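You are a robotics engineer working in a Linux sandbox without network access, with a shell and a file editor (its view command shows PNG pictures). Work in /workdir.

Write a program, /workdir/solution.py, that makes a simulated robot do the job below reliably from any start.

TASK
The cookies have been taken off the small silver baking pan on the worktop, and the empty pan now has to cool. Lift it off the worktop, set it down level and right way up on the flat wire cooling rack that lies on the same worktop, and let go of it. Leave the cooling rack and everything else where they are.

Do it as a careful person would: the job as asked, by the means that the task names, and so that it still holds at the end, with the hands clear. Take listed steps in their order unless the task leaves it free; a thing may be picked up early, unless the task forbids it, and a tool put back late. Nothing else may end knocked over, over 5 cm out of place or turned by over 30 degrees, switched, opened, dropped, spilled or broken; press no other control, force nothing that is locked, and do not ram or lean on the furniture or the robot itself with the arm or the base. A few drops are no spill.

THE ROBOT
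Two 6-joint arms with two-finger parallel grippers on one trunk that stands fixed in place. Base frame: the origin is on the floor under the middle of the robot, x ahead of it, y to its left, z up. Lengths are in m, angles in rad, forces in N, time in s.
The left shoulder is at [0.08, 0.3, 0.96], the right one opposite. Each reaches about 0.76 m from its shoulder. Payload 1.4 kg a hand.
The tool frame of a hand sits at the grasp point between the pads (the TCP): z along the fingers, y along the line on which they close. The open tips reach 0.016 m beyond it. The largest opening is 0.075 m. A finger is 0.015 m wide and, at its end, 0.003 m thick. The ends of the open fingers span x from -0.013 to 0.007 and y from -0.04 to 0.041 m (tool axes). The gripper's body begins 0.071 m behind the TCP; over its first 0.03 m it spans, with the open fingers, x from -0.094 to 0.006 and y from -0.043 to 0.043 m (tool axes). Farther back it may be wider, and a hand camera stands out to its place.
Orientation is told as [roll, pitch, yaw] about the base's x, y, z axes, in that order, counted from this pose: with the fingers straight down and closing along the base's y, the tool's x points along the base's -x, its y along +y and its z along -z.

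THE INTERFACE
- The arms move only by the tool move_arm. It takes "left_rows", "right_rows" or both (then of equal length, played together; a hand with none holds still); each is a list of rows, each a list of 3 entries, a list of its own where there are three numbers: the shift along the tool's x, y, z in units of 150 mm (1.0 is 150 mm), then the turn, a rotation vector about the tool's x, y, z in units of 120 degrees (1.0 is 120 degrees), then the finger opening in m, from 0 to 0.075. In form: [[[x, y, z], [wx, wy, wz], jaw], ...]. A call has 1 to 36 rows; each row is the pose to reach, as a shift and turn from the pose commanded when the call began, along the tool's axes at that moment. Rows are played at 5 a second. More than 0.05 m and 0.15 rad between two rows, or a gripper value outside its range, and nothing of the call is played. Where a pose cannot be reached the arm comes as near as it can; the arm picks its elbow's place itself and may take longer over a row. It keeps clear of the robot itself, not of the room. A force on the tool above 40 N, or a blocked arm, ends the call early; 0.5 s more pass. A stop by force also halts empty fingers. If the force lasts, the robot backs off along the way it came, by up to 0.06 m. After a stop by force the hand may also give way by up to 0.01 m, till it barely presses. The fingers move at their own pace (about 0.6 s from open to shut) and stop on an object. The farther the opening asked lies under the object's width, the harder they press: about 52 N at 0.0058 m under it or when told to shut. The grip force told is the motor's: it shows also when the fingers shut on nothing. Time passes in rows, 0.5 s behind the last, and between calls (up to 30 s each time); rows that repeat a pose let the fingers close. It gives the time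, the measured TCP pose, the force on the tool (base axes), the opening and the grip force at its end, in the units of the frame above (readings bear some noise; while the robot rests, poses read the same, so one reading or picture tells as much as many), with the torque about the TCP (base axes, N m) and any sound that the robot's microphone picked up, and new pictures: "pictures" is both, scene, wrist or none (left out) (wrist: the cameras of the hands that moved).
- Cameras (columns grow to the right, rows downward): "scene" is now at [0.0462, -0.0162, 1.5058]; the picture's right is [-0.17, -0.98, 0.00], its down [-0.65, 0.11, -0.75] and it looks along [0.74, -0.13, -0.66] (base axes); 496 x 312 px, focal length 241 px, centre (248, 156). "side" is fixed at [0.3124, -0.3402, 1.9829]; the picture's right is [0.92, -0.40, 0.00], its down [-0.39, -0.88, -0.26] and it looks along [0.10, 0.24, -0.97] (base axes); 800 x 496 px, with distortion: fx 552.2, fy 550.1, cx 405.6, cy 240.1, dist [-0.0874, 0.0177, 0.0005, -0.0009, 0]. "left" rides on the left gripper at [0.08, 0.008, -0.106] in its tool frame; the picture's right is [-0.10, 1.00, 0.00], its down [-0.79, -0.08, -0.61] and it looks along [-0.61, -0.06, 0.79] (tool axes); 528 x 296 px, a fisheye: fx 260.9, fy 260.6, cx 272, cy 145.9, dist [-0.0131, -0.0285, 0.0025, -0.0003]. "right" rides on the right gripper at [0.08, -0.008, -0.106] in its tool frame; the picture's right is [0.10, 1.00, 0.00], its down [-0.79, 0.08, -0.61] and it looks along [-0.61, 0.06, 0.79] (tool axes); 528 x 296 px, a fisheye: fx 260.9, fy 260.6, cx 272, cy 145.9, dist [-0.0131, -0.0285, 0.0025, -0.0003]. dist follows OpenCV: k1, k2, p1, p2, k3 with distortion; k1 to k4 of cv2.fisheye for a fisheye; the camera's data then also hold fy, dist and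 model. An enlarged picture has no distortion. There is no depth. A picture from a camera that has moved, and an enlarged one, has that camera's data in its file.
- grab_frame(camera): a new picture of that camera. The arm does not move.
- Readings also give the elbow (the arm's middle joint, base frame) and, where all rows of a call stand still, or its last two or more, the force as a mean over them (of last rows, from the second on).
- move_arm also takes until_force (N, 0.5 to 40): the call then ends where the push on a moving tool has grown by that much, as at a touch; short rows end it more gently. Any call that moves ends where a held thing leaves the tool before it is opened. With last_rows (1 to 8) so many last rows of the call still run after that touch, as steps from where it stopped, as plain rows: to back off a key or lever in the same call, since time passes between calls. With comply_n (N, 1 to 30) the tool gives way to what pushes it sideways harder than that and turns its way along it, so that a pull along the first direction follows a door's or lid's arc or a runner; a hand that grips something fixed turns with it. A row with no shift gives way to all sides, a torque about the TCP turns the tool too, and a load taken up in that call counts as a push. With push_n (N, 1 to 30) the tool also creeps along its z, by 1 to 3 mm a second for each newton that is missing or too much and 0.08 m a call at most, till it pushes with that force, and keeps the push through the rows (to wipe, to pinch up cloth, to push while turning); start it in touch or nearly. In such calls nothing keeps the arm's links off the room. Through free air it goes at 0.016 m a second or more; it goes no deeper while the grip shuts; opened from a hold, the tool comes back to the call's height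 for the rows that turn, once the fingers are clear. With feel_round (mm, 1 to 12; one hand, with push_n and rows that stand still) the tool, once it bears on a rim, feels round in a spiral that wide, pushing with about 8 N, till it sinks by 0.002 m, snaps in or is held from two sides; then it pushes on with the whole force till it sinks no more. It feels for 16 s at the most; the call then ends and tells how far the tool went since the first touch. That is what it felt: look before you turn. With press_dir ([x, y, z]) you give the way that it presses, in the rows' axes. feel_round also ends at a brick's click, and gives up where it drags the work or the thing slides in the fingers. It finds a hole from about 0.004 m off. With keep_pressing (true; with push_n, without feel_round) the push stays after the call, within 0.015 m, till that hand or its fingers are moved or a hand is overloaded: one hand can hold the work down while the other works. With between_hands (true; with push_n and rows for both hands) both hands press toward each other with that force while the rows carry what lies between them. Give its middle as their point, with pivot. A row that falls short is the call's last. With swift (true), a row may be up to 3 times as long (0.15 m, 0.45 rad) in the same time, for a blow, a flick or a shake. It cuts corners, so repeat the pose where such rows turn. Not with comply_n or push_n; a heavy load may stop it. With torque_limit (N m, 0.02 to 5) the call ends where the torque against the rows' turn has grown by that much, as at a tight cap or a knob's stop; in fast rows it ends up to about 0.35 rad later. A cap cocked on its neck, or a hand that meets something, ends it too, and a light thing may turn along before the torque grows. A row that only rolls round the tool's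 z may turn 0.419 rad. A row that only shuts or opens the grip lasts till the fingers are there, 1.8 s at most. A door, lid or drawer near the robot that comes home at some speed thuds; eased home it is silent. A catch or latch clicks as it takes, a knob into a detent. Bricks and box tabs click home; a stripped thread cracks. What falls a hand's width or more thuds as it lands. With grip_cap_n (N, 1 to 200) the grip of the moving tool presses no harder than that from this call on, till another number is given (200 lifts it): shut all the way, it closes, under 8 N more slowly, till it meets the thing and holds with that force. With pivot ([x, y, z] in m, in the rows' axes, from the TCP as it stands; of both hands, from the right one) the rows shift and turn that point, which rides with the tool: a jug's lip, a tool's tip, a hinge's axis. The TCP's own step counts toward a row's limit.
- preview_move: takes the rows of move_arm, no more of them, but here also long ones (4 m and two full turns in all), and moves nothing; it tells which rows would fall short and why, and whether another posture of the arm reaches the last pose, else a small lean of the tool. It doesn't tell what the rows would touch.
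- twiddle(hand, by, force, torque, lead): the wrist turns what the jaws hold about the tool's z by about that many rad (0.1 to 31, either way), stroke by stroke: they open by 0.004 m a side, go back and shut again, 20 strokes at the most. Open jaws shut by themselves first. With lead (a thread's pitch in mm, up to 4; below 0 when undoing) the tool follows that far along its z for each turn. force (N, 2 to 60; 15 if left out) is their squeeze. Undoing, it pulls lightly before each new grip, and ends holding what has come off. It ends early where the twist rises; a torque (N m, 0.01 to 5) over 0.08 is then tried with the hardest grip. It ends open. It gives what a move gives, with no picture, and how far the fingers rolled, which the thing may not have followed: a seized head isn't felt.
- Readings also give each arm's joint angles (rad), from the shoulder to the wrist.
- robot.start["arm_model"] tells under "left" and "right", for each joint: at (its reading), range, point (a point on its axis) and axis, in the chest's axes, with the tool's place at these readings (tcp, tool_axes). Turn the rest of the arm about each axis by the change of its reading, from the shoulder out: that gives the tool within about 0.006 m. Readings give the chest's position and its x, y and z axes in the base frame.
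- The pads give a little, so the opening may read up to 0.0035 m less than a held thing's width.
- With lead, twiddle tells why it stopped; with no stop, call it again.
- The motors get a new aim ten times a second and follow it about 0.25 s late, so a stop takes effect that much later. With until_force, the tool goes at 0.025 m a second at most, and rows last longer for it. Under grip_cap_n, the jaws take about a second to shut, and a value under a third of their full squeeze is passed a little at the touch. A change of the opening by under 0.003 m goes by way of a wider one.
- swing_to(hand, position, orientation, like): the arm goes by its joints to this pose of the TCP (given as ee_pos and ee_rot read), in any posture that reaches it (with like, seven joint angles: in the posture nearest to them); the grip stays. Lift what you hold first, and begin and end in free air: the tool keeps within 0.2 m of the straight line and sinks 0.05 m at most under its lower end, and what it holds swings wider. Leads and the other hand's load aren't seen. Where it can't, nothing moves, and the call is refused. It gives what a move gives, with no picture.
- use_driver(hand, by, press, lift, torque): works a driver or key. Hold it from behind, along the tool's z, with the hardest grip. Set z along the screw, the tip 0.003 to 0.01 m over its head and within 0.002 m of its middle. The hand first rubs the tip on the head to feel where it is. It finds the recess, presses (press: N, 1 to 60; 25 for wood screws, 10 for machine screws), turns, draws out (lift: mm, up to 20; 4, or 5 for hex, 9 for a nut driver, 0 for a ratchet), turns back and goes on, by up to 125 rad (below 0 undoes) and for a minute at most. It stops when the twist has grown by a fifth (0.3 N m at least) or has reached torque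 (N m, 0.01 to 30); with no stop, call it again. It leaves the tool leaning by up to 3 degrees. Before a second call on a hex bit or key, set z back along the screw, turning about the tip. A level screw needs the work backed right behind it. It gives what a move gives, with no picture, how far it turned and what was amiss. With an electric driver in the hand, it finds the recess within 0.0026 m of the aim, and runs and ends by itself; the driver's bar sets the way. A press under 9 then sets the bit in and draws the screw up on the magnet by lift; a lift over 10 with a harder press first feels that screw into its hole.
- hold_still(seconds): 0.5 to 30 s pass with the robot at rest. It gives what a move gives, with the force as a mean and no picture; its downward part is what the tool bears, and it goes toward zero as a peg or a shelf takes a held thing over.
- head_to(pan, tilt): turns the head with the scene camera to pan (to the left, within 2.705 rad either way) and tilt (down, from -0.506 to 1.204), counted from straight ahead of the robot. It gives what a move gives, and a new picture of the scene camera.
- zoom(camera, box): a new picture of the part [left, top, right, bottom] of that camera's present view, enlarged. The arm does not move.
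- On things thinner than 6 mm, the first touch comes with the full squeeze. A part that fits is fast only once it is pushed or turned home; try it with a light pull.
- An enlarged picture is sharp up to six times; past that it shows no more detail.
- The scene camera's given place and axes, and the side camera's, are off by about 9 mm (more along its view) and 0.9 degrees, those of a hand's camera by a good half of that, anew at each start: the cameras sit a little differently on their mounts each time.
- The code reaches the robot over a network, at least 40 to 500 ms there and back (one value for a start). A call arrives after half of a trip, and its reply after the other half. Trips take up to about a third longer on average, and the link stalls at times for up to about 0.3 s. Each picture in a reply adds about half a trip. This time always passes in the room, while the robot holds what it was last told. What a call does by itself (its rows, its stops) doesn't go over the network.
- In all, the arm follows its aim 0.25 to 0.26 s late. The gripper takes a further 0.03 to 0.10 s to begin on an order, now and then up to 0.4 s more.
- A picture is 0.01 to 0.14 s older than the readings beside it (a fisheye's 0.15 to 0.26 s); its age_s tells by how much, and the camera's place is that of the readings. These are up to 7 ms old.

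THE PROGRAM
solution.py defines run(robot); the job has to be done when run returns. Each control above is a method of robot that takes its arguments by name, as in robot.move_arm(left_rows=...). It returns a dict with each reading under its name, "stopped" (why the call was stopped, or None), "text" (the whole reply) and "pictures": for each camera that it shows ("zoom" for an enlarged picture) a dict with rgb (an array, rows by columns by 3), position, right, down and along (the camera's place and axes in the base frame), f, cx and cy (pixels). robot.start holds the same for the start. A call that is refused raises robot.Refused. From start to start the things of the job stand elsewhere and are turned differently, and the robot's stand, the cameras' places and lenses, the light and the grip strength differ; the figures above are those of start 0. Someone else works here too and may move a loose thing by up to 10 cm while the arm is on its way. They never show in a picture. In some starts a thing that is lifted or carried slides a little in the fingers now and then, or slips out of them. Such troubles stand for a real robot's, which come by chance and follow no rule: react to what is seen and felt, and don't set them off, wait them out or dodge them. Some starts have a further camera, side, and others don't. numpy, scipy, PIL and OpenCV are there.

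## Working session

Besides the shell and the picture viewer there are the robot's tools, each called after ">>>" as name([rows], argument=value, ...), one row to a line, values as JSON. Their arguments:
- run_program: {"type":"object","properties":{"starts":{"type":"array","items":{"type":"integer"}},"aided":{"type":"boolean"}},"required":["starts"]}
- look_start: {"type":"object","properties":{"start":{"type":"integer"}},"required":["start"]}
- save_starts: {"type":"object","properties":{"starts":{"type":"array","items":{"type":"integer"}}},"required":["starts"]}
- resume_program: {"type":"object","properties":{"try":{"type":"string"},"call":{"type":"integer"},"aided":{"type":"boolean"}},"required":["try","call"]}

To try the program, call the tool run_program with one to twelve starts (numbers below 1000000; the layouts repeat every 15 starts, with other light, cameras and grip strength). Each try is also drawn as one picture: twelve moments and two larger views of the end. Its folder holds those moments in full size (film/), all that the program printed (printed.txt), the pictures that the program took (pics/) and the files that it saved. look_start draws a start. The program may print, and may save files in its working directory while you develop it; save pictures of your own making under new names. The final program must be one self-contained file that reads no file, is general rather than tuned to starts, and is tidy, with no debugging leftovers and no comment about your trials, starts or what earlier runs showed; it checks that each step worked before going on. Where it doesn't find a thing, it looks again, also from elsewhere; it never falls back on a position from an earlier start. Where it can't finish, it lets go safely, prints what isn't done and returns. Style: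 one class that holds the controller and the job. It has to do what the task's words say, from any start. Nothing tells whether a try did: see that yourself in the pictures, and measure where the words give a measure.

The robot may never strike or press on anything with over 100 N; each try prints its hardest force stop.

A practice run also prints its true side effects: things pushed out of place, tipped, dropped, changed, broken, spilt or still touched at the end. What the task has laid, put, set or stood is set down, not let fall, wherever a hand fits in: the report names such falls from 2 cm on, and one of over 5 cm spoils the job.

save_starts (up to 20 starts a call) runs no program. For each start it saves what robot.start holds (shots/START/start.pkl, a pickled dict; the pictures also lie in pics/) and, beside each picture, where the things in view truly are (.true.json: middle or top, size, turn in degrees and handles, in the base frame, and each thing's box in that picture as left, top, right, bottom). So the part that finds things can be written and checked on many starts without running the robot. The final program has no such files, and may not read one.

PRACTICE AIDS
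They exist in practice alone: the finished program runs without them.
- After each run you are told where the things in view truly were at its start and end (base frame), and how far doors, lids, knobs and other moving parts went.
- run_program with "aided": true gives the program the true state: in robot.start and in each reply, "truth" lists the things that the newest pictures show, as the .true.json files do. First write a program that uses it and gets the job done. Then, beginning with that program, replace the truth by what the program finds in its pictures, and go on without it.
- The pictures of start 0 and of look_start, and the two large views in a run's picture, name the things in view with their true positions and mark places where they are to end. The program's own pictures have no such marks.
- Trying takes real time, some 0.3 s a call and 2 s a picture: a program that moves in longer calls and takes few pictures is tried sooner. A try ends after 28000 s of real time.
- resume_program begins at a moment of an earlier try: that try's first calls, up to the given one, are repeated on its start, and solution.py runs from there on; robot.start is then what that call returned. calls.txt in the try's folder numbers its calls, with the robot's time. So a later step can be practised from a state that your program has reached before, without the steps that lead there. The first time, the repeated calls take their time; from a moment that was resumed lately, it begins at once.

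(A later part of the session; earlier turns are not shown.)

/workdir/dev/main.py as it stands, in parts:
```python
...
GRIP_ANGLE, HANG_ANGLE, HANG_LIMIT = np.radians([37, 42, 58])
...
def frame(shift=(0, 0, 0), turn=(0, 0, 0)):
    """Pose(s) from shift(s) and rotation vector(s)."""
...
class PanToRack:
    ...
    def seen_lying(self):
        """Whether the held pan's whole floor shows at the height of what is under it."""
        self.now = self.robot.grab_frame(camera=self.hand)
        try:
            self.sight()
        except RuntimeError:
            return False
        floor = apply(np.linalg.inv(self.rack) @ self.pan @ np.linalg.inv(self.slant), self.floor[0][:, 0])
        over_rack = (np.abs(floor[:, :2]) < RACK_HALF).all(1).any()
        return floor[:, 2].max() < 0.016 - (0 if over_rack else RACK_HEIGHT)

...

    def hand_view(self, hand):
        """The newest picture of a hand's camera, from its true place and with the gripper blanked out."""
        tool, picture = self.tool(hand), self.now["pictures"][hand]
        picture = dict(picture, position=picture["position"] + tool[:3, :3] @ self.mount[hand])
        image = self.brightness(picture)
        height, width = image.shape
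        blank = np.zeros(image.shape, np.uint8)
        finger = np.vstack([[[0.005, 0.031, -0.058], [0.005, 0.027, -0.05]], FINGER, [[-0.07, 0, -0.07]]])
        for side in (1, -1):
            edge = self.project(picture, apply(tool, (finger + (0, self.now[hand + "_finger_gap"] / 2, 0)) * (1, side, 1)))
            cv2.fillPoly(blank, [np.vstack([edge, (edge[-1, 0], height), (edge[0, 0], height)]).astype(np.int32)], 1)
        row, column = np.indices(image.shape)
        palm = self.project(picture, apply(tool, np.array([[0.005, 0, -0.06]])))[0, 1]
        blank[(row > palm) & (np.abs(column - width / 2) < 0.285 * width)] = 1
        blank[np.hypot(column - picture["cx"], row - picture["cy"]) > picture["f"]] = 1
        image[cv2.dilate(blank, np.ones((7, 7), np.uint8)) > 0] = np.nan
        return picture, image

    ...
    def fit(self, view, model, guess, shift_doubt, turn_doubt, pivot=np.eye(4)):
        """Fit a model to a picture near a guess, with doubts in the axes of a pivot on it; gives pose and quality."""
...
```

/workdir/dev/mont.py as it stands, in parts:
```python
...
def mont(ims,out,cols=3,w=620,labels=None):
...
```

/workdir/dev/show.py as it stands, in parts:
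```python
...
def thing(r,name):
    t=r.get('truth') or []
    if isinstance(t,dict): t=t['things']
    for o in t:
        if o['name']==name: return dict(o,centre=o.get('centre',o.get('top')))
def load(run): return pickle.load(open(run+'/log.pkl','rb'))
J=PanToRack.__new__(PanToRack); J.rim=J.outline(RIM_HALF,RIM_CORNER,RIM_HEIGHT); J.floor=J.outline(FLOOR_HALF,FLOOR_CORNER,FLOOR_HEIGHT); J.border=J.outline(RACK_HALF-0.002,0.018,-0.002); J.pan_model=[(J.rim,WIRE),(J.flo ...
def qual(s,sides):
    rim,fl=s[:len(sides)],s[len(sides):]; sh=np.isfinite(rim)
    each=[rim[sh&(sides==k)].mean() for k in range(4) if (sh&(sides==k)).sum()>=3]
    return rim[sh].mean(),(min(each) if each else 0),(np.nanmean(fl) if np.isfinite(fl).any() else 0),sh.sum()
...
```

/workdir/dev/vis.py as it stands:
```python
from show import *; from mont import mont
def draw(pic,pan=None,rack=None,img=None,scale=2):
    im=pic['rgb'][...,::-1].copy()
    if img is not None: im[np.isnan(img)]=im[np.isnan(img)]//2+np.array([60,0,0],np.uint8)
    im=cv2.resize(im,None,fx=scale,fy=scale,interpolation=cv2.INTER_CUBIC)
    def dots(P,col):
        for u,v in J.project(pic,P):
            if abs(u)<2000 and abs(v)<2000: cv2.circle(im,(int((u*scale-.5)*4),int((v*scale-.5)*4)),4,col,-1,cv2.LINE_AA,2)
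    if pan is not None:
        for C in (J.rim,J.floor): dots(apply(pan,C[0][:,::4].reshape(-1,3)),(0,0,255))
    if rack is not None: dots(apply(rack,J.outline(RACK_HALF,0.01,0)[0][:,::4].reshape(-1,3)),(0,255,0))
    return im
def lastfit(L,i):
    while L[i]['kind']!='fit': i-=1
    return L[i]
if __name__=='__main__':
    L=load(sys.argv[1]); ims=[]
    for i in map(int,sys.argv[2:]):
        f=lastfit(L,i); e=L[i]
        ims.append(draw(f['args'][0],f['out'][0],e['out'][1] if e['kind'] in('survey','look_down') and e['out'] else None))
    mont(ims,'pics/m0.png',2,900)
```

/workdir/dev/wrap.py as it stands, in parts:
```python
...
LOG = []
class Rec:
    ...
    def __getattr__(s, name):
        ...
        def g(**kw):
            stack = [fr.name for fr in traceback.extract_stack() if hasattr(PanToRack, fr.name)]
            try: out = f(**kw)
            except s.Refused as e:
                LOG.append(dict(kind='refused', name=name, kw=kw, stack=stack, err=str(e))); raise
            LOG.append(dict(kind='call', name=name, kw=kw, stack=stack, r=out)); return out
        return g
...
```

>>> run_program(starts=[17,18,19,21,29], aided=true)

```text
start 17: the program ran to its end; ended at 20 s after 10 calls; force stops 0; side effects: none; picture: runs/015_start17/film.png
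truly, at the start (base frame, m): small baking pan middle [0.655, -0.119, 0.922], turned -166.0 degrees; cooling rack top [0.599, 0.165, 0.928], turned 1.0 degrees; cooling rack middle [0.599, 0.165, 0.919], turned 1.0 degrees; dish cloth middle [0.602, 0.508, 0.911], its own corners [[0.433, 0.667, 0.911], [0.444, 0.362, 0.912], [0.752, 0.361, 0.911], [0.741, 0.665, 0.911]], 100% lying open; top supply cupboard drawer middle [0.663, 0.378, 0.787], slid to 0.0 (shut 0.0, open 0.475); mini oven door middle [0.667, -0.451, 1.053], turned to -0.0 degrees (shut 0.0, open 88.0); second supply cupboard drawer middle [0.663, 0.378, 0.641], slid to 0.0 (shut 0.0, open 0.475); left supply cupboard cupboard door middle [0.465, -0.118, 0.515], turned to 0.0 degrees (shut 0.0, open 94.0)
truly, at the end (base frame, m): small baking pan middle [0.655, -0.119, 0.922], turned -166.0 degrees; cooling rack top [0.599, 0.165, 0.928], turned 1.0 degrees; cooling rack middle [0.599, 0.165, 0.919], turned 1.0 degrees; mini oven door middle [0.667, -0.451, 1.053], turned to -0.0 degrees (shut 0.0, open 88.0); dish cloth middle [0.602, 0.508, 0.911], its own corners [[0.433, 0.667, 0.911], [0.444, 0.362, 0.912], [0.752, 0.361, 0.911], [0.741, 0.665, 0.911]], 100% lying open
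truly, parts that move: top supply cupboard drawer slides from 0 (shut) to 475 (open) mm: 0 at the start, 0 to 0 on the way, 0 at the end; mini oven door turns from 0 (shut) to 88 (open) degrees: -0 at the start, -0 to -0 on the way, -0 at the end; second supply cupboard drawer slides from 0 (shut) to 475 (open) mm: 0 at the start, 0 to 0 on the way, 0 at the end; left supply cupboard cupboard door turns from 0 (shut) to 94 (open) degrees: 0 at the start, 0 to 0 on the way, 0 at the end
Traceback (most recent call last):
  File "solution.py", line 794, in g
    out = f(*a, **k) if static else f(self, *a, **k); return out
                                    ~^^^^^^^^^^^^^^^
  File "solution.py", line 538, in sight
    view = self.hand_view(self.hand)
  File "solution.py", line 551, in hand_view
    tool, picture = self.tool(hand), self.now["pictures"][hand]
                    ~~~~~~~~~^^^^^^
  File "solution.py", line 356, in tool
    turn = Rotation.from_euler("xyz", self.now[hand + "_ee_rot"]).as_rotvec()
                                      ~~~~~~~~^^^^^^^^^^^^^^^^^^
KeyError: 'right_ee_rot'

During handling of the above exception, another exception occurred:

Traceback (most recent call last):
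  File "solution.py", line 122, in run
    self.transfer(pan, rack)
    ~~~~~~~~~~~~~^^^^^^^^^^^
  File "solution.py", line 133, in transfer
    self.approach(pan)
    ~~~~~~~~~~~~~^^^^^
  File "solution.py", line 182, in approach
    self.sight(0.018, 0.05)
    ~~~~~~~~~~^^^^^^^^^^^^^
  File "solution.py", line 798, in g
    if name in ('sight', 'pinch'): e['fingers'] = self.fingers()
                                                  ~~~~~~~~~~~~^^
  File "solution.py", line 175, in fingers
    way = np.linalg.inv(self.pan @ self.wall) @ self.tool(self.hand) @ np.linalg.inv(self.twist)
                                                ~~~~~~~~~^^^^^^^^^^^
  File "solution.py", line 356, in tool
    turn = Rotation.from_euler("xyz", self.now[hand + "_ee_rot"]).as_rotvec()
                                      ~~~~~~~~^^^^^^^^^^^^^^^^^^
KeyError: 'right_ee_rot'

During handling of the above exception, another exception occurred:

Traceback (most recent call last):
  File "solution.py", line 805, in run
    job = PanToRack(Rec(robot)); LOG[0]['mount'] = job.mount; job.run()
                                                              ~~~~~~~^^
  File "solution.py", line 126, in run
    self.let_go()
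    ~~~~~~~~~~~^^
  File "solution.py", line 293, in let_go
    if self.now[hand + "_finger_gap"] < 0.015:
       ~~~~~~~~^^^^^^^^^^^^^^^^^^^^^^
KeyError: 'right_finger_gap'

start 18: the program ran to its end; ended at 48 s after 35 calls; force stops 0; side effects: small pan is still touched; picture: runs/015_start18/film.png
truly, at the start (base frame, m): small baking pan middle [0.543, -0.168, 0.922], turned 64.0 degrees; cooling rack top [0.59, 0.143, 0.928], turned 0.0 degrees; cooling rack middle [0.59, 0.143, 0.919], turned 0.0 degrees; mini oven door middle [0.667, -0.351, 1.053], turned to -0.0 degrees (shut 0.0, open 88.0); top supply cupboard drawer middle [0.663, 0.478, 0.787], slid to 0.0 (shut 0.0, open 0.475); right supply cupboard cupboard door middle [0.465, -0.425, 0.515], turned to 0.0 degrees (shut 0.0, open 94.0); dish cloth middle [0.602, 0.608, 0.911], its own corners [[0.433, 0.767, 0.911], [0.444, 0.462, 0.912], [0.752, 0.461, 0.911], [0.741, 0.765, 0.911]], 100% lying open
truly, at the end (base frame, m): small baking pan middle [0.555, -0.071, 0.939], turned 64.0 degrees; cooling rack top [0.59, 0.143, 0.928], turned 0.0 degrees; cooling rack middle [0.59, 0.143, 0.919], turned 0.0 degrees; mini oven door middle [0.667, -0.351, 1.053], turned to -0.0 degrees (shut 0.0, open 88.0); dish cloth middle [0.602, 0.608, 0.911], its own corners [[0.433, 0.767, 0.911], [0.444, 0.462, 0.912], [0.752, 0.461, 0.911], [0.741, 0.765, 0.911]], 100% lying open; left supply cupboard cupboard door middle [0.465, -0.018, 0.515], turned to 0.0 degrees (shut 0.0, open 94.0)
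truly, parts that move: mini oven door turns from 0 (shut) to 88 (open) degrees: -0 at the start, -0 to -0 on the way, -0 at the end; top supply cupboard drawer slides from 0 (shut) to 475 (open) mm: 0 at the start, 0 to 0 on the way, 0 at the end; right supply cupboard cupboard door turns from 0 (shut) to 94 (open) degrees: 0 at the start, 0 to 0 on the way, 0 at the end; mini oven timer dial turns from 0 (shut) to 270 (open) degrees: -0 at the start, -0 to -0 on the way, -0 at the end; mini oven temperature dial turns from 0 (shut) to 270 (open) degrees: -0 at the start, -0 to -0 on the way, -0 at the end; left supply cupboard cupboard door turns from 0 (shut) to 94 (open) degrees: 0 at the start, 0 to 0 on the way, 0 at the end
Starting afresh: forced abort at overlap 0.23.
Traceback (most recent call last):
  File "solution.py", line 794, in g
    out = f(*a, **k) if static else f(self, *a, **k); return out
                                    ~^^^^^^^^^^^^^^^
  File "solution.py", line 532, in sight
    tries = [(self.tool(self.hand) @ self.held @ self.hinge(-sink), *HELD_DOUBT)
              ~~~~~~~~~^^^^^^^^^^^
  File "solution.py", line 356, in tool
    turn = Rotation.from_euler("xyz", self.now[hand + "_ee_rot"]).as_rotvec()
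                                      ~~~~~~~~^^^^^^^^^^^^^^^^^^
KeyError: 'right_ee_rot'

During handling of the above exception, another exception occurred:

Traceback (most recent call last):
  File "solution.py", line 805, in run
    job = PanToRack(Rec(robot)); LOG[0]['mount'] = job.mount; job.run()
                                                              ~~~~~~~^^
  File "solution.py", line 126, in run
    self.let_go()
    ~~~~~~~~~~~^^
  File "solution.py", line 291, in let_go
    self.set_down()
    ~~~~~~~~~~~~~^^
  File "solution.py", line 273, in set_down
    if stalls >= 7 or (stalls >= 2 and step >= 3 and self.seen_lying()):
                                                     ~~~~~~~~~~~~~~~^^
  File "solution.py", line 794, in g
    out = f(*a, **k) if static else f(self, *a, **k); return out
                                    ~^^^^^^^^^^^^^^^
  File "solution.py", line 280, in seen_lying
    self.sight()
    ~~~~~~~~~~^^
  File "solution.py", line 798, in g
    if name in ('sight', 'pinch'): e['fingers'] = self.fingers()
                                                  ~~~~~~~~~~~~^^
  File "solution.py", line 175, in fingers
    way = np.linalg.inv(self.pan @ self.wall) @ self.tool(self.hand) @ np.linalg.inv(self.twist)
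                                                ~~~~~~~~~^^^^^^^^^^^
  File "solution.py", line 356, in tool
    turn = Rotation.from_euler("xyz", self.now[hand + "_ee_rot"]).as_rotvec()
                                      ~~~~~~~~^^^^^^^^^^^^^^^^^^
KeyError: 'right_ee_rot'

start 19: the program ran to its end; ended at 56 s after 42 calls; force stops 0; side effects: small pan is still touched; picture: runs/015_start19/film.png
truly, at the start (base frame, m): small baking pan middle [0.519, -0.227, 0.922], turned 81.0 degrees; cooling rack top [0.554, 0.163, 0.928], turned -108.0 degrees; cooling rack middle [0.554, 0.163, 0.919], turned -108.0 degrees; top supply cupboard drawer middle [0.663, 0.428, 0.787], slid to 0.0 (shut 0.0, open 0.475); dish cloth middle [0.602, 0.558, 0.911], its own corners [[0.433, 0.717, 0.911], [0.444, 0.412, 0.912], [0.752, 0.411, 0.911], [0.741, 0.715, 0.911]], 100% lying open; mini oven door middle [0.667, -0.401, 1.053], turned to -0.0 degrees (shut 0.0, open 88.0); right supply cupboard cupboard door middle [0.465, -0.475, 0.515], turned to 0.0 degrees (shut 0.0, open 94.0); second supply cupboard drawer middle [0.663, 0.428, 0.641], slid to 0.0 (shut 0.0, open 0.475)
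truly, at the end (base frame, m): small baking pan middle [0.549, -0.182, 0.926], turned 81.0 degrees; cooling rack top [0.554, 0.163, 0.928], turned -108.0 degrees; cooling rack middle [0.554, 0.163, 0.919], turned -108.0 degrees; mini oven door middle [0.667, -0.401, 1.053], turned to -0.0 degrees (shut 0.0, open 88.0); dish cloth middle [0.602, 0.558, 0.911], its own corners [[0.433, 0.717, 0.911], [0.444, 0.412, 0.912], [0.752, 0.411, 0.911], [0.741, 0.715, 0.911]], 100% lying open; left supply cupboard cupboard door middle [0.465, -0.068, 0.515], turned to 0.0 degrees (shut 0.0, open 94.0)
truly, parts that move: top supply cupboard drawer slides from 0 (shut) to 475 (open) mm: 0 at the start, 0 to 0 on the way, 0 at the end; mini oven door turns from 0 (shut) to 88 (open) degrees: -0 at the start, -0 to -0 on the way, -0 at the end; right supply cupboard cupboard door turns from 0 (shut) to 94 (open) degrees: 0 at the start, 0 to 0 on the way, 0 at the end; second supply cupboard drawer slides from 0 (shut) to 475 (open) mm: 0 at the start, 0 to 0 on the way, 0 at the end; mini oven timer dial turns from 0 (shut) to 270 (open) degrees: -0 at the start, -0 to -0 on the way, -0 at the end; mini oven temperature dial turns from 0 (shut) to 270 (open) degrees: -0 at the start, -0 to -0 on the way, -0 at the end; left supply cupboard cupboard door turns from 0 (shut) to 94 (open) degrees: 0 at the start, 0 to 0 on the way, 0 at the end
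Starting afresh: forced abort at overlap 0.21.
Traceback (most recent call last):
  File "solution.py", line 794, in g
    out = f(*a, **k) if static else f(self, *a, **k); return out
                                    ~^^^^^^^^^^^^^^^
  File "solution.py", line 532, in sight
    tries = [(self.tool(self.hand) @ self.held @ self.hinge(-sink), *HELD_DOUBT)
              ~~~~~~~~~^^^^^^^^^^^
  File "solution.py", line 356, in tool
    turn = Rotation.from_euler("xyz", self.now[hand + "_ee_rot"]).as_rotvec()
                                      ~~~~~~~~^^^^^^^^^^^^^^^^^^
KeyError: 'right_ee_rot'

During handling of the above exception, another exception occurred:

Traceback (most recent call last):
  File "solution.py", line 805, in run
    job = PanToRack(Rec(robot)); LOG[0]['mount'] = job.mount; job.run()
                                                              ~~~~~~~^^
  File "solution.py", line 126, in run
    self.let_go()
    ~~~~~~~~~~~^^
  File "solution.py", line 291, in let_go
    self.set_down()
    ~~~~~~~~~~~~~^^
  File "solution.py", line 273, in set_down
    if stalls >= 7 or (stalls >= 2 and step >= 3 and self.seen_lying()):
                                                     ~~~~~~~~~~~~~~~^^
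  File "solution.py", line 794, in g
    out = f(*a, **k) if static else f(self, *a, **k); return out
                                    ~^^^^^^^^^^^^^^^
  File "solution.py", line 280, in seen_lying
    self.sight()
    ~~~~~~~~~~^^
  File "solution.py", line 798, in g
    if name in ('sight', 'pinch'): e['fingers'] = self.fingers()
                                                  ~~~~~~~~~~~~^^
  File "solution.py", line 175, in fingers
    way = np.linalg.inv(self.pan @ self.wall) @ self.tool(self.hand) @ np.linalg.inv(self.twist)
                                                ~~~~~~~~~^^^^^^^^^^^
  File "solution.py", line 356, in tool
    turn = Rotation.from_euler("xyz", self.now[hand + "_ee_rot"]).as_rotvec()
                                      ~~~~~~~~^^^^^^^^^^^^^^^^^^
KeyError: 'right_ee_rot'

start 21: the program ran to its end; ended at 59 s after 39 calls; force stops 0; side effects: small pan is still touched; picture: runs/015_start21/film.png
truly, at the start (base frame, m): small baking pan middle [0.532, -0.114, 0.922], turned 163.0 degrees; cooling rack top [0.56, 0.214, 0.928], turned -2.0 degrees; dish cloth middle [0.602, 0.558, 0.911], its own corners [[0.433, 0.717, 0.911], [0.444, 0.412, 0.912], [0.752, 0.411, 0.911], [0.741, 0.715, 0.911]], 100% lying open; mini oven door middle [0.667, -0.401, 1.053], turned to -0.0 degrees (shut 0.0, open 88.0); cooling rack middle [0.56, 0.214, 0.919], turned -2.0 degrees; right supply cupboard cupboard door middle [0.465, -0.475, 0.515], turned to 0.0 degrees (shut 0.0, open 94.0)
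truly, at the end (base frame, m): small baking pan middle [0.547, -0.124, 0.924], turned 163.0 degrees; cooling rack top [0.56, 0.214, 0.928], turned -2.0 degrees; cooling rack middle [0.56, 0.214, 0.919], turned -2.0 degrees; mini oven door middle [0.667, -0.401, 1.053], turned to -0.0 degrees (shut 0.0, open 88.0); left supply cupboard cupboard door middle [0.465, -0.068, 0.515], turned to 0.0 degrees (shut 0.0, open 94.0); mini oven timer dial middle [0.653, -0.622, 1.004], turned to -0.0 degrees (shut 0.0, open 270.0); mini oven temperature dial middle [0.653, -0.622, 1.102], turned to -0.0 degrees (shut 0.0, open 270.0)
truly, parts that move: mini oven door turns from 0 (shut) to 88 (open) degrees: -0 at the start, -0 to -0 on the way, -0 at the end; right supply cupboard cupboard door turns from 0 (shut) to 94 (open) degrees: 0 at the start, 0 to 0 on the way, 0 at the end; mini oven timer dial turns from 0 (shut) to 270 (open) degrees: -0 at the start, -0 to -0 on the way, -0 at the end; mini oven temperature dial turns from 0 (shut) to 270 (open) degrees: -0 at the start, -0 to -0 on the way, -0 at the end; left supply cupboard cupboard door turns from 0 (shut) to 94 (open) degrees: 0 at the start, 0 to 0 on the way, 0 at the end
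Starting afresh: the pan is sliding in the fingers.
Traceback (most recent call last):
  File "solution.py", line 794, in g
    out = f(*a, **k) if static else f(self, *a, **k); return out
                                    ~^^^^^^^^^^^^^^^
  File "solution.py", line 532, in sight
    tries = [(self.tool(self.hand) @ self.held @ self.hinge(-sink), *HELD_DOUBT)
              ~~~~~~~~~^^^^^^^^^^^
  File "solution.py", line 356, in tool
    turn = Rotation.from_euler("xyz", self.now[hand + "_ee_rot"]).as_rotvec()
                                      ~~~~~~~~^^^^^^^^^^^^^^^^^^
KeyError: 'left_ee_rot'

During handling of the above exception, another exception occurred:

Traceback (most recent call last):
  File "solution.py", line 805, in run
    job = PanToRack(Rec(robot)); LOG[0]['mount'] = job.mount; job.run()
                                                              ~~~~~~~^^
  File "solution.py", line 126, in run
    self.let_go()
    ~~~~~~~~~~~^^
  File "solution.py", line 291, in let_go
    self.set_down()
    ~~~~~~~~~~~~~^^
  File "solution.py", line 273, in set_down
    if stalls >= 7 or (stalls >= 2 and step >= 3 and self.seen_lying()):
                                                     ~~~~~~~~~~~~~~~^^
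  File "solution.py", line 794, in g
    out = f(*a, **k) if static else f(self, *a, **k); return out
                                    ~^^^^^^^^^^^^^^^
  File "solution.py", line 280, in seen_lying
    self.sight()
    ~~~~~~~~~~^^
  File "solution.py", line 798, in g
    if name in ('sight', 'pinch'): e['fingers'] = self.fingers()
                                                  ~~~~~~~~~~~~^^
  File "solution.py", line 175, in fingers
    way = np.linalg.inv(self.pan @ self.wall) @ self.tool(self.hand) @ np.linalg.inv(self.twist)
                                                ~~~~~~~~~^^^^^^^^^^^
  File "solution.py", line 356, in tool
    turn = Rotation.from_euler("xyz", self.now[hand + "_ee_rot"]).as_rotvec()
                                      ~~~~~~~~^^^^^^^^^^^^^^^^^^
KeyError: 'left_ee_rot'

start 29: the program ran to its end; ended at 60 s after 41 calls; force stops 0; side effects: small pan is still touched; picture: runs/015_start29/film.png
truly, at the start (base frame, m): small baking pan middle [0.534, -0.127, 0.922], turned 149.0 degrees; cooling rack top [0.59, 0.187, 0.928], turned 0.0 degrees; cooling rack middle [0.59, 0.187, 0.919], turned 0.0 degrees; mini oven door middle [0.667, -0.351, 1.053], turned to -0.0 degrees (shut 0.0, open 88.0); top supply cupboard drawer middle [0.663, 0.478, 0.787], slid to 0.0 (shut 0.0, open 0.475); right supply cupboard cupboard door middle [0.465, -0.425, 0.515], turned to 0.0 degrees (shut 0.0, open 94.0); dish cloth middle [0.602, 0.608, 0.911], its own corners [[0.433, 0.767, 0.911], [0.444, 0.462, 0.912], [0.752, 0.461, 0.911], [0.741, 0.765, 0.911]], 100% lying open
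truly, at the end (base frame, m): small baking pan middle [0.546, -0.008, 0.943], turned 150.0 degrees; cooling rack top [0.59, 0.187, 0.928], turned 0.0 degrees; cooling rack middle [0.59, 0.187, 0.919], turned 0.0 degrees; mini oven timer dial middle [0.653, -0.572, 1.004], turned to -0.0 degrees (shut 0.0, open 270.0); mini oven temperature dial middle [0.653, -0.572, 1.102], turned to -0.0 degrees (shut 0.0, open 270.0); mini oven door middle [0.667, -0.351, 1.053], turned to -0.0 degrees (shut 0.0, open 88.0); left supply cupboard cupboard door middle [0.465, -0.018, 0.515], turned to 0.0 degrees (shut 0.0, open 94.0)
truly, parts that move: mini oven door turns from 0 (shut) to 88 (open) degrees: -0 at the start, -0 to -0 on the way, -0 at the end; top supply cupboard drawer slides from 0 (shut) to 475 (open) mm: 0 at the start, 0 to 0 on the way, 0 at the end; right supply cupboard cupboard door turns from 0 (shut) to 94 (open) degrees: 0 at the start, 0 to 0 on the way, 0 at the end; mini oven timer dial turns from 0 (shut) to 270 (open) degrees: -0 at the start, -0 to -0 on the way, -0 at the end; mini oven temperature dial turns from 0 (shut) to 270 (open) degrees: -0 at the start, -0 to -0 on the way, -0 at the end; left supply cupboard cupboard door turns from 0 (shut) to 94 (open) degrees: 0 at the start, 0 to 0 on the way, 0 at the end
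Starting afresh: forced abort at overlap 0.29.
Traceback (most recent call last):
  File "solution.py", line 794, in g
    out = f(*a, **k) if static else f(self, *a, **k); return out
                                    ~^^^^^^^^^^^^^^^
  File "solution.py", line 532, in sight
    tries = [(self.tool(self.hand) @ self.held @ self.hinge(-sink), *HELD_DOUBT)
              ~~~~~~~~~^^^^^^^^^^^
  File "solution.py", line 356, in tool
    turn = Rotation.from_euler("xyz", self.now[hand + "_ee_rot"]).as_rotvec()
                                      ~~~~~~~~^^^^^^^^^^^^^^^^^^
KeyError: 'left_ee_rot'

During handling of the above exception, another exception occurred:

Traceback (most recent call last):
  File "solution.py", line 805, in run
    job = PanToRack(Rec(robot)); LOG[0]['mount'] = job.mount; job.run()
                                                              ~~~~~~~^^
  File "solution.py", line 126, in run
    self.let_go()
    ~~~~~~~~~~~^^
  File "solution.py", line 291, in let_go
    self.set_down()
    ~~~~~~~~~~~~~^^
  File "solution.py", line 273, in set_down
    if stalls >= 7 or (stalls >= 2 and step >= 3 and self.seen_lying()):
                                                     ~~~~~~~~~~~~~~~^^
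  File "solution.py", line 794, in g
    out = f(*a, **k) if static else f(self, *a, **k); return out
                                    ~^^^^^^^^^^^^^^^
  File "solution.py", line 280, in seen_lying
    self.sight()
    ~~~~~~~~~~^^
  File "solution.py", line 798, in g
    if name in ('sight', 'pinch'): e['fingers'] = self.fingers()
                                                  ~~~~~~~~~~~~^^
  File "solution.py", line 175, in fingers
    way = np.linalg.inv(self.pan @ self.wall) @ self.tool(self.hand) @ np.linalg.inv(self.twist)
                                                ~~~~~~~~~^^^^^^^^^^^
  File "solution.py", line 356, in tool
    turn = Rotation.from_euler("xyz", self.now[hand + "_ee_rot"]).as_rotvec()
                                      ~~~~~~~~^^^^^^^^^^^^^^^^^^
KeyError: 'left_ee_rot'
```

```bash
cd /workdir; python3 - <<'E'
s=open('dev/main.py').read()
assert s.count("self.now = self.robot.grab_frame(camera=self.hand)")==2
s=s.replace("self.now = self.robot.grab_frame(camera=self.hand)","self.look_again()")
s=s.replace('''    def hand_view(self, hand):''','''    def look_again(self):
        self.now = dict(self.robot.hold_still(seconds=0.5), pictures=self.robot.grab_frame(camera=self.hand)["pictures"])

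    def hand_view(self, hand):''')
open('dev/main.py','w').write(s)
t=open('dev/wrap.py').read()
t=t.replace("            LOG.append(dict(kind='call', name=name, kw=kw, stack=stack, r=out)); return out","            LOG.append(dict(kind='call', name=name, kw=kw, stack=stack, r={**LOG[-1]['r'], **out} if name == 'grab_frame' else out)); return out")
open('dev/wrap.py','w').write(t)
E
python3 dev/show.py runs/015_start21 pinch lift carry 2>&1 | head -30; python3 - <<'E'
import sys; sys.path.insert(0,'dev')
from vis import *
L=load('runs/015_start17'); ims=[]
for i,e in enumerate(L):
    if e['kind']=='fit' and e['args'][0].get('model')=='fisheye': print(i,e['out'][1],qual(*L[i-1]['args']),e['out'][0][:3,3]*1e3); ims.append(draw(e['args'][0],e['out'][0])); g=draw(e['args'][0],e['args'][2])
    if e['kind']=='call' and e['name']=='move_arm': print(i,thing(e['r'],'small baking pan'))
    if e['kind']=='choose_grip': print(e['hand'],e['wall'][:3,3],np.degrees(np.arccos(-e['twist'][2,2])))
mont(ims+[g],'pics/m0.png',2,800)
E
```

```text
18 survey pan [ 529.5 -121.5  910.8] 162 tilt 0.3 q 0.60 0.47 0.32 36 rack [554.5 205.5] q 0.51 0.50 -2 cpu 2.6 scans [32.1 31.3  8.9  2.1 27.1 29.5]
   room -320
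20 grip left [127.8   0. ] lean 0 cpu 1.2
 50 pinch    a 37 out  0.1 al -0.4 bk 21.8 q 0.60 0.46 0.32 n21 nose  1.0 roll  1.1 low   4 gap22.0 gf  0 Fz  1 | err [ 2. -3.  8.] yaw -2 tilt 0 foot   0
 56 pinch    a 37 out  0.9 al -0.1 bk 12.6 q 0.61 0.48 0.32 n21 nose  1.0 roll  0.9 low   4 gap22.0 gf  0 Fz  2 | err [ 2. -4.  8.] yaw -2 tilt 0 foot   0
 62 pinch    a 37 out  0.5 al -0.8 bk  5.1 q 0.61 0.46 0.31 n21 nose  1.1 roll  1.0 low   4 gap22.0 gf  0 Fz  0 | err [ 2. -3.  8.] yaw -1 tilt 0 foot   0
 68 pinch    a 36 out  3.2 al  0.7 bk -3.5 q 0.60 0.44 0.31 n16 nose  1.0 roll  0.9 low   5 gap16.0 gf  0 Fz -1 | err [ 0. -2.  9.] yaw -1 tilt 0 foot   0
 74 pinch    a 38 out -1.8 al  1.9 bk -4.8 q 0.58 0.42 0.31 n18 nose  0.7 roll  1.1 low   5 gap16.0 gf  0 Fz  2 | err [ 3. -1.  9.] yaw -1 tilt 0 foot   0
 80 pinch    a 37 out  0.5 al  0.4 bk -5.4 q 0.60 0.44 0.31 n16 nose  0.7 roll  0.8 low   6 gap 7.3 gf 56 Fz  1 | err [ 1. -2.  9.] yaw -1 tilt 0 foot   0
 95 lift     a 38 out -0.3 al  1.0 bk -5.7 q 0.59 0.44 0.28 n16 nose  0.2 roll -0.1 low   9 gap 7.3 gf 56 Fz -3 | err [ 0. -3.  9.] yaw -1 tilt 0 foot   0
110 lift     a 45 out  0.4 al  1.5 bk -3.2 q 0.60 0.48 0.31 n16 nose -6.7 roll -0.6 low  11 gap 7.8 gf 56 Fz -4 | err [-2. -1. 13.] yaw -1 tilt 6 foot  -2
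124 lift     a 52 out  1.3 al  2.0 bk -3.2 q 0.62 0.46 0.33 n15 nose -7.9 roll -0.4 low  12 gap 7.8 gf 56 Fz -2 | err [-3. -0. 13.] yaw  0 tilt 8 foot  -2
138 lift     a 54 out  0.6 al  2.0 bk -3.0 q 0.60 0.42 0.32 n15 nose -2.1 roll -0.8 low  27 gap 7.8 gf 56 Fz -3 | err [-4.  1. 13.] yaw -1 tilt 2 foot  13
152 lift     a 58 out  0.9 al  2.6 bk -1.9 q 0.60 0.43 0.36 n15 nose -3.1 roll -0.6 low  32 gap 7.8 gf 57 Fz -4 | err [-4.  3. 14.] yaw -0 tilt 3 foot  19
1 {'name': 'small baking pan', 'centre': [0.655, -0.119, 0.922], 'size': [0.26, 0.2, 0.025], 'yaw': -166.0, 'tilt': 0, 'foot_top_z': [0.91, 0.935]}
2 {'name': 'small baking pan', 'centre': [0.655, -0.119, 0.922], 'size': [0.26, 0.2, 0.025], 'yaw': -166.0, 'tilt': 0, 'foot_top_z': [0.91, 0.935]}
right [-0.1  0.   0. ] 22.91831180523293
22 {'name': 'small baking pan', 'centre': [0.655, -0.119, 0.922], 'size': [0.26, 0.2, 0.025], 'yaw': -166.0, 'tilt': 0, 'foot_top_z': [0.91, 0.935]}
24 0.23967232778673242 (np.float64(0.23967232778673242), np.float64(0.17502257490293568), np.float64(0.2897969257610553), np.int64(16)) [ 636.8 -104.5  908.2]
26 0.2711684964569705 (np.float64(0.2711684964569705), np.float64(0.2026599814919107), np.float64(0.2884476290792024), np.int64(16)) [ 636.9 -104.   906.9]
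```

View /workdir/pics/m0.png

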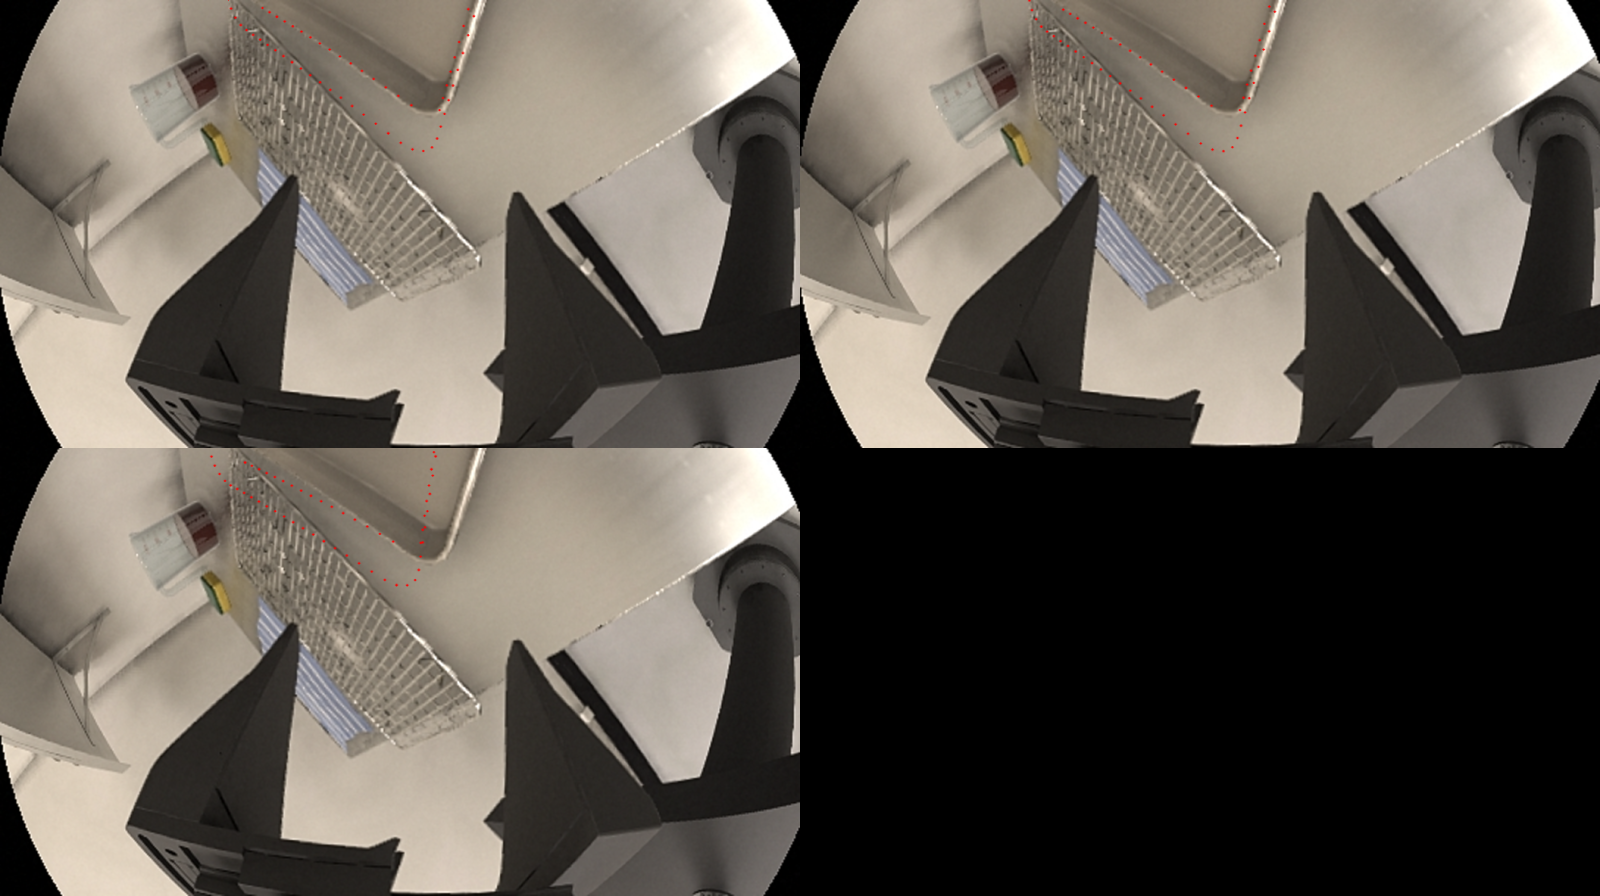

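```bash
cd /workdir; cat > dev/ds2.py <<'E'
from show import *; import glob
out=[]
for run in sorted(glob.glob('runs/01[1-9]_*')):
    L=load(run); last=None; first=False
    for i,e in enumerate(L):
        if e['kind']=='call' and e['name']=='move_arm': last=e
        if e['kind']=='survey' and e['out']: first=True; head=e['out'][0]
        if e['kind']=='sight' and first:
            first=False; r=last['r']; h=e['hand']; now={k:v for k,v in r.items() if k!='truth'}; now['pictures']={h:r['pictures'][h]}
            out.append(dict(run=run,i=i,now=now,hand=h,wall=e['wall'],twist=e['twist'],head=head,pan=e['pan'],mount=L[0]['mount'],t=thing(r,'small baking pan')))
            d=np.linalg.inv(head@e['wall'])@e['pan']@e['wall']
            print(run[5:],i,'lean %.0f'%np.degrees(np.arccos(-e['twist'][2,2])),(d[:3,3]*1e3).round(),np.degrees(Rotation.from_matrix(d[:3,:3]).as_rotvec()).round())
L=load('runs/015_start17'); r=L[22]['r']; e=L[21]; now={k:v for k,v in r.items() if k!='truth'}
out.append(dict(run='runs/015_start17',i=22,now=now,hand=e['hand'],wall=e['wall'],twist=e['twist'],head=L[19]['out'][0],pan=None,mount=L[0]['mount'],t=thing(r,'small baking pan')))
print(L[19]['out'][0][:3,3],L[0]['mount'])
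pickle.dump(out,open('dev/first.pkl','wb')); print(len(out))
E
python3 dev/ds2.py
```

```text
011_start0 28 lean 15 [ 19.  -1. -18.] [ 1. -3. -1.]
011_start0 242 lean 0 [11. -9. -5.] [-0. -2.  1.]
011_start0 400 lean 0 [13. -5. -9.] [-0. -2.  1.]
011_start0 570 lean 0 [15. -4. -6.] [-1. -3.  1.]
011_start1 34 lean 15 [  9. -12.  -1.] [-3.  0. -1.]
011_start9 30 lean 23 [-10.   6.   9.] [-1.  3. -2.]
012_start0 25 lean 0 [  1.   8. -31.] [ 1. -3. -1.]
012_start0 194 lean 23 [ 12.  -3. -25.] [-3. -3. -1.]
012_start2 25 lean 23 [  3.  -3. -17.] [-2. -2. -4.]
012_start3 25 lean 7 [ -1. -10.   4.] [-2.  1.  0.]
012_start3 186 lean 7 [ -6. -15.   2.] [-0.  2.  0.]
012_start4 25 lean 23 [19.  3. -4.] [ 1.  1. -0.]
012_start7 25 lean 0 [  3. -13.   7.] [3. 3. 3.]
012_start7 63 lean 0 [  3. -12.   4.] [5. 3. 2.]
012_start7 215 lean 7 [ -3. -16.   4.] [2. 2. 4.]
013_start10 25 lean 0 [ -9. -23.   6.] [-3.  1.  1.]
013_start10 176 lean 23 [-17.  -2.  19.] [-2.  2.  1.]
013_start11 25 lean 23 [-8. -4. -9.] [0. 2. 1.]
013_start12 25 lean 23 [12. -9. -4.] [-0. -1.  0.]
013_start12 175 lean 0 [ 6.  6. 16.] [4. 1. 2.]
013_start12 313 lean 0 [ 2.  5. 14.] [3. 1. 2.]
013_start13 25 lean 0 [  3.   5. -12.] [ 1. -1.  0.]
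013_start13 184 lean 0 [3. 0. 4.] [3. 1. 4.]
013_start13 313 lean 0 [13.  0.  6.] [4. 0. 3.]
013_start14 25 lean 0 [-24.   3.   1.] [ 1.  1. -2.]
013_start6 24 lean 0 [-6.  5.  4.] [ 1.  0. -1.]
013_start6 133 lean 0 [-5.  4.  5.] [ 1.  0. -1.]
014_start12 27 lean 23 [ 10. -13.  -7.] [-0. -1. -0.]
014_start12 104 lean 23 [12. -7. -3.] [ 0. -1. -0.]
014_start16 27 lean 15 [-9.  4. 19.] [-2.  2. -1.]
014_start20 27 lean 15 [ 9. -9.  6.] [-2.  3. -2.]
014_start23 27 lean 0 [-10.  18.   8.] [ 2.  1. -2.]
014_start23 196 lean 0 [-9. 19. 11.] [ 1.  1. -2.]
014_start23 557 lean 7 [-15.   4.  10.] [-2.  2. -2.]
014_start24 27 lean 23 [-5.  2. 23.] [-0.  3. -4.]
014_start6 26 lean 0 [-5.  4.  8.] [ 1.  0. -1.]
015_start18 27 lean 0 [-10. -13.  14.] [-2.  2.  1.]
015_start19 27 lean 23 [-1. -1. -6.] [ 1.  1. -0.]
015_start21 26 lean 0 [-1. -4.  7.] [ 1.  0. -1.]
015_start29 27 lean 0 [-0. 10.  3.] [-1.  2. -1.]
[ 0.7 -0.1  0.9] {'left': array([ 0.,  0., -0.]), 'right': array([-0.,  0.,  0.])}
41
```

```bash
cd /workdir; cat > dev/t8.py <<'E'
from show import *; import time
D=pickle.load(open('dev/first.pkl','rb')); rng=np.random.default_rng(2); mode=sys.argv[1]
cube=[(0,0,0)]+[tuple(s*np.eye(3)[k]) for k in range(3) for s in(1,-1)]
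tet=[(0,0,0),(1,1,1),(1,-1,-1),(-1,1,-1),(-1,-1,1)]
S={'cur':[((0,0,0),.018,.05),((0,0,0),.018,.06)],
   'ax25':[(np.array(c)*.025,.014,.045) for c in cube],
   'ax25w':[(np.array(c)*.025,.018,.05) for c in cube],
   'cube15':[(np.array(c)*.016,.014,.045) for c in [(0,0,0)]+list(itertools.product((1,-1),repeat=3))]}
R={k:[] for k in S}
for d in D:
    J.now=d['now']; J.hand=d['hand']; J.wall=d['wall']; J.mount=d['mount']; view=J.hand_view(J.hand); pivot=J.wall@frame(turn=(0,HANG_ANGLE,0))
    for rep in range(3 if d['pan'] is not None else 1):
        if d['pan'] is None: guess=d['head']
        elif mode=='err': guess=d['pan']@J.wall@frame(rng.normal(size=3)*.017,rng.normal(size=3)*.05)@np.linalg.inv(J.wall)
        else: a=rng.uniform(0,6.28); guess=frame(rng.uniform(.05,.1)*np.array([np.cos(a),np.sin(a),0]))@d['head']
        for k,tries in S.items():
            fits=[J.fit(view,J.pan_model,guess@pivot@frame(o)@np.linalg.inv(pivot),s,t,pivot) for o,s,t in tries]
            P,q=max(fits,key=lambda f:f[1])
            if d['pan'] is None: print(k,'start17 q %.2f'%q,(np.linalg.inv(d['head']@J.wall)@P@J.wall)[:3,3]*1e3); continue
            e=np.linalg.norm(((P-d['pan'])@J.wall)[:3,3]); R[k].append((e,q))
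for k,v in R.items():
    e,q=np.array(v).T; print(mode,k,'right %d'%((e<.012)&(q>.36)).sum(),'wrong accepted %d'%((e>=.012)&(q>.36)).sum(),'rejected %d'%(q<=.36).sum(),'wrong q',np.sort(q[e>=.012])[::-1][:10]*100,'e',(e[e>=.012][np.argsort(-q[e>=.012])][:10]*1e3).round())
E
export OMP_NUM_THREADS=1 OPENBLAS_NUM_THREADS=1
python3 dev/t8.py err > /tmp/a.txt 2>&1 & python3 dev/t8.py moved > /tmp/b.txt 2>&1; wait; cat /tmp/a.txt /tmp/b.txt
```

```text
cur start17 q 0.26 [18.  -3.5 -2.9]
ax25 start17 q 0.51 [  7.8   4.3 -27.5]
ax25w start17 q 0.51 [  6.1  -0.4 -31.5]
cube15 start17 q 0.51 [  7.7   4.6 -28. ]
err cur right 80 wrong accepted 36 rejected 4 wrong q [67.8 63.4 61.6 60.9 59.7 59.6 59.3 59.3 59.  57.4] e [13. 20. 15. 14. 16. 16. 12. 19. 30. 13.]
err ax25 right 85 wrong accepted 35 rejected 0 wrong q [63.7 62.  61.5 60.9 60.7 59.6 59.2 59.2 58.8 58.7] e [27. 13. 13. 15. 18. 20. 24. 52. 29. 17.]
err ax25w right 91 wrong accepted 29 rejected 0 wrong q [64.9 63.9 63.  62.4 59.9 59.7 59.6 59.1 59.  56.6] e [18. 22. 46. 27. 22. 15. 14. 19. 12. 13.]
err cube15 right 81 wrong accepted 38 rejected 1 wrong q [68.7 68.2 65.  64.6 64.5 64.4 64.4 63.4 63.2 62.1] e [12. 19. 23. 18. 18. 15. 17. 31. 17. 16.]
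cur start17 q 0.27 [16.6 -7.1 -5.4]
ax25 start17 q 0.51 [  6.6   2.4 -30.2]
ax25w start17 q 0.51 [  8.1   4.1 -27.8]
cube15 start17 q 0.50 [  8.1   5.9 -26.9]
moved cur right 4 wrong accepted 48 rejected 68 wrong q [68.1 66.6 60.7 60.5 60.3 59.6 56.2 55.  54.9 54.4] e [ 20.  16.  47.  45.  19.  18.  23. 123. 118.  20.]
moved ax25 right 19 wrong accepted 58 rejected 43 wrong q [67.9 67.4 66.8 63.1 61.3 60.7 59.4 59.  58.5 57.9] e [21. 21. 15. 13. 41. 13. 16. 48. 53. 24.]
moved ax25w right 24 wrong accepted 61 rejected 35 wrong q [68.9 68.2 68.  66.9 61.7 61.2 60.6 59.9 59.2 59. ] e [15. 25. 16. 19. 19. 39. 18. 17. 13. 16.]
moved cube15 right 26 wrong accepted 61 rejected 33 wrong q [67.3 66.  64.4 63.6 62.5 61.9 61.2 60.1 59.4 59. ] e [18. 31. 13. 13. 16. 36. 16. 16. 38. 48.]
```

```bash
cd /workdir; python3 - <<'E'
t=open('dev/t8.py').read()
t=t.replace("P,q=max(fits,key=lambda f:f[1])","fits=[(P,q+.04-K*np.linalg.norm((P-guess)[:3,3])) for P,q in fits]; P,q=max(fits,key=lambda f:f[1])").replace("R={k:","K=float(sys.argv[2]); del S['cube15'],S['ax25']\nR={k:").replace("size=3)*.017,rng.normal(size=3)*.05","size=3)*.014,rng.normal(size=3)*.045").replace("print(mode,k,","print(mode,k,'e pct',np.percentile(e[q>.36]*1e3,[50,90,97,100]),")
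open('dev/t8.py','w').write(t)
E
export OMP_NUM_THREADS=1 OPENBLAS_NUM_THREADS=1
python3 dev/t8.py err 2.5 > /tmp/a.txt 2>&1 & python3 dev/t8.py moved 2.5 > /tmp/b.txt 2>&1; wait; cat /tmp/a.txt /tmp/b.txt
```

```text
cur start17 q 0.26 [16.6 -6.9 -5.1]
ax25w start17 q 0.45 [  6.9   2.8 -29.9]
err cur e pct [ 6.4 20.4 36.2 51.5] right 98 wrong accepted 20 rejected 2 wrong q [70.1 63.9 59.8 57.7 56.1 55.4 54.5 53.9 53.2 53.2] e [18. 14. 17. 18. 45. 20. 21. 20. 42. 22.]
err ax25w e pct [ 6.4 19.6 27.4 55. ] right 95 wrong accepted 25 rejected 0 wrong q [70.1 66.5 64.5 64.4 62.9 58.8 58.5 57.9 56.6 55.1] e [14. 12. 24. 13. 15. 15. 13. 14. 17. 29.]
cur start17 q 0.25 [18.2 -3.1 -2.3]
ax25w start17 q 0.46 [  7.3   3.2 -28.8]
moved cur e pct [ 40.7  73.9 104.3 125. ] right 2 wrong accepted 43 rejected 75 wrong q [62.2 62.2 55.5 55.1 54.9 54.5 52.2 52.1 51.  50.2] e [ 16.  13.  18.  23.  47.  46. 125.  22.  21.  37.]
moved ax25w e pct [ 26.2  73.8  94.  122.8] right 20 wrong accepted 56 rejected 44 wrong q [61.9 61.9 61.6 58.1 56.8 54.5 54.5 53.3 53.3 52.8] e [ 21.  13.  37.  49.  17.  46.  13.  14.  17. 118.]
```

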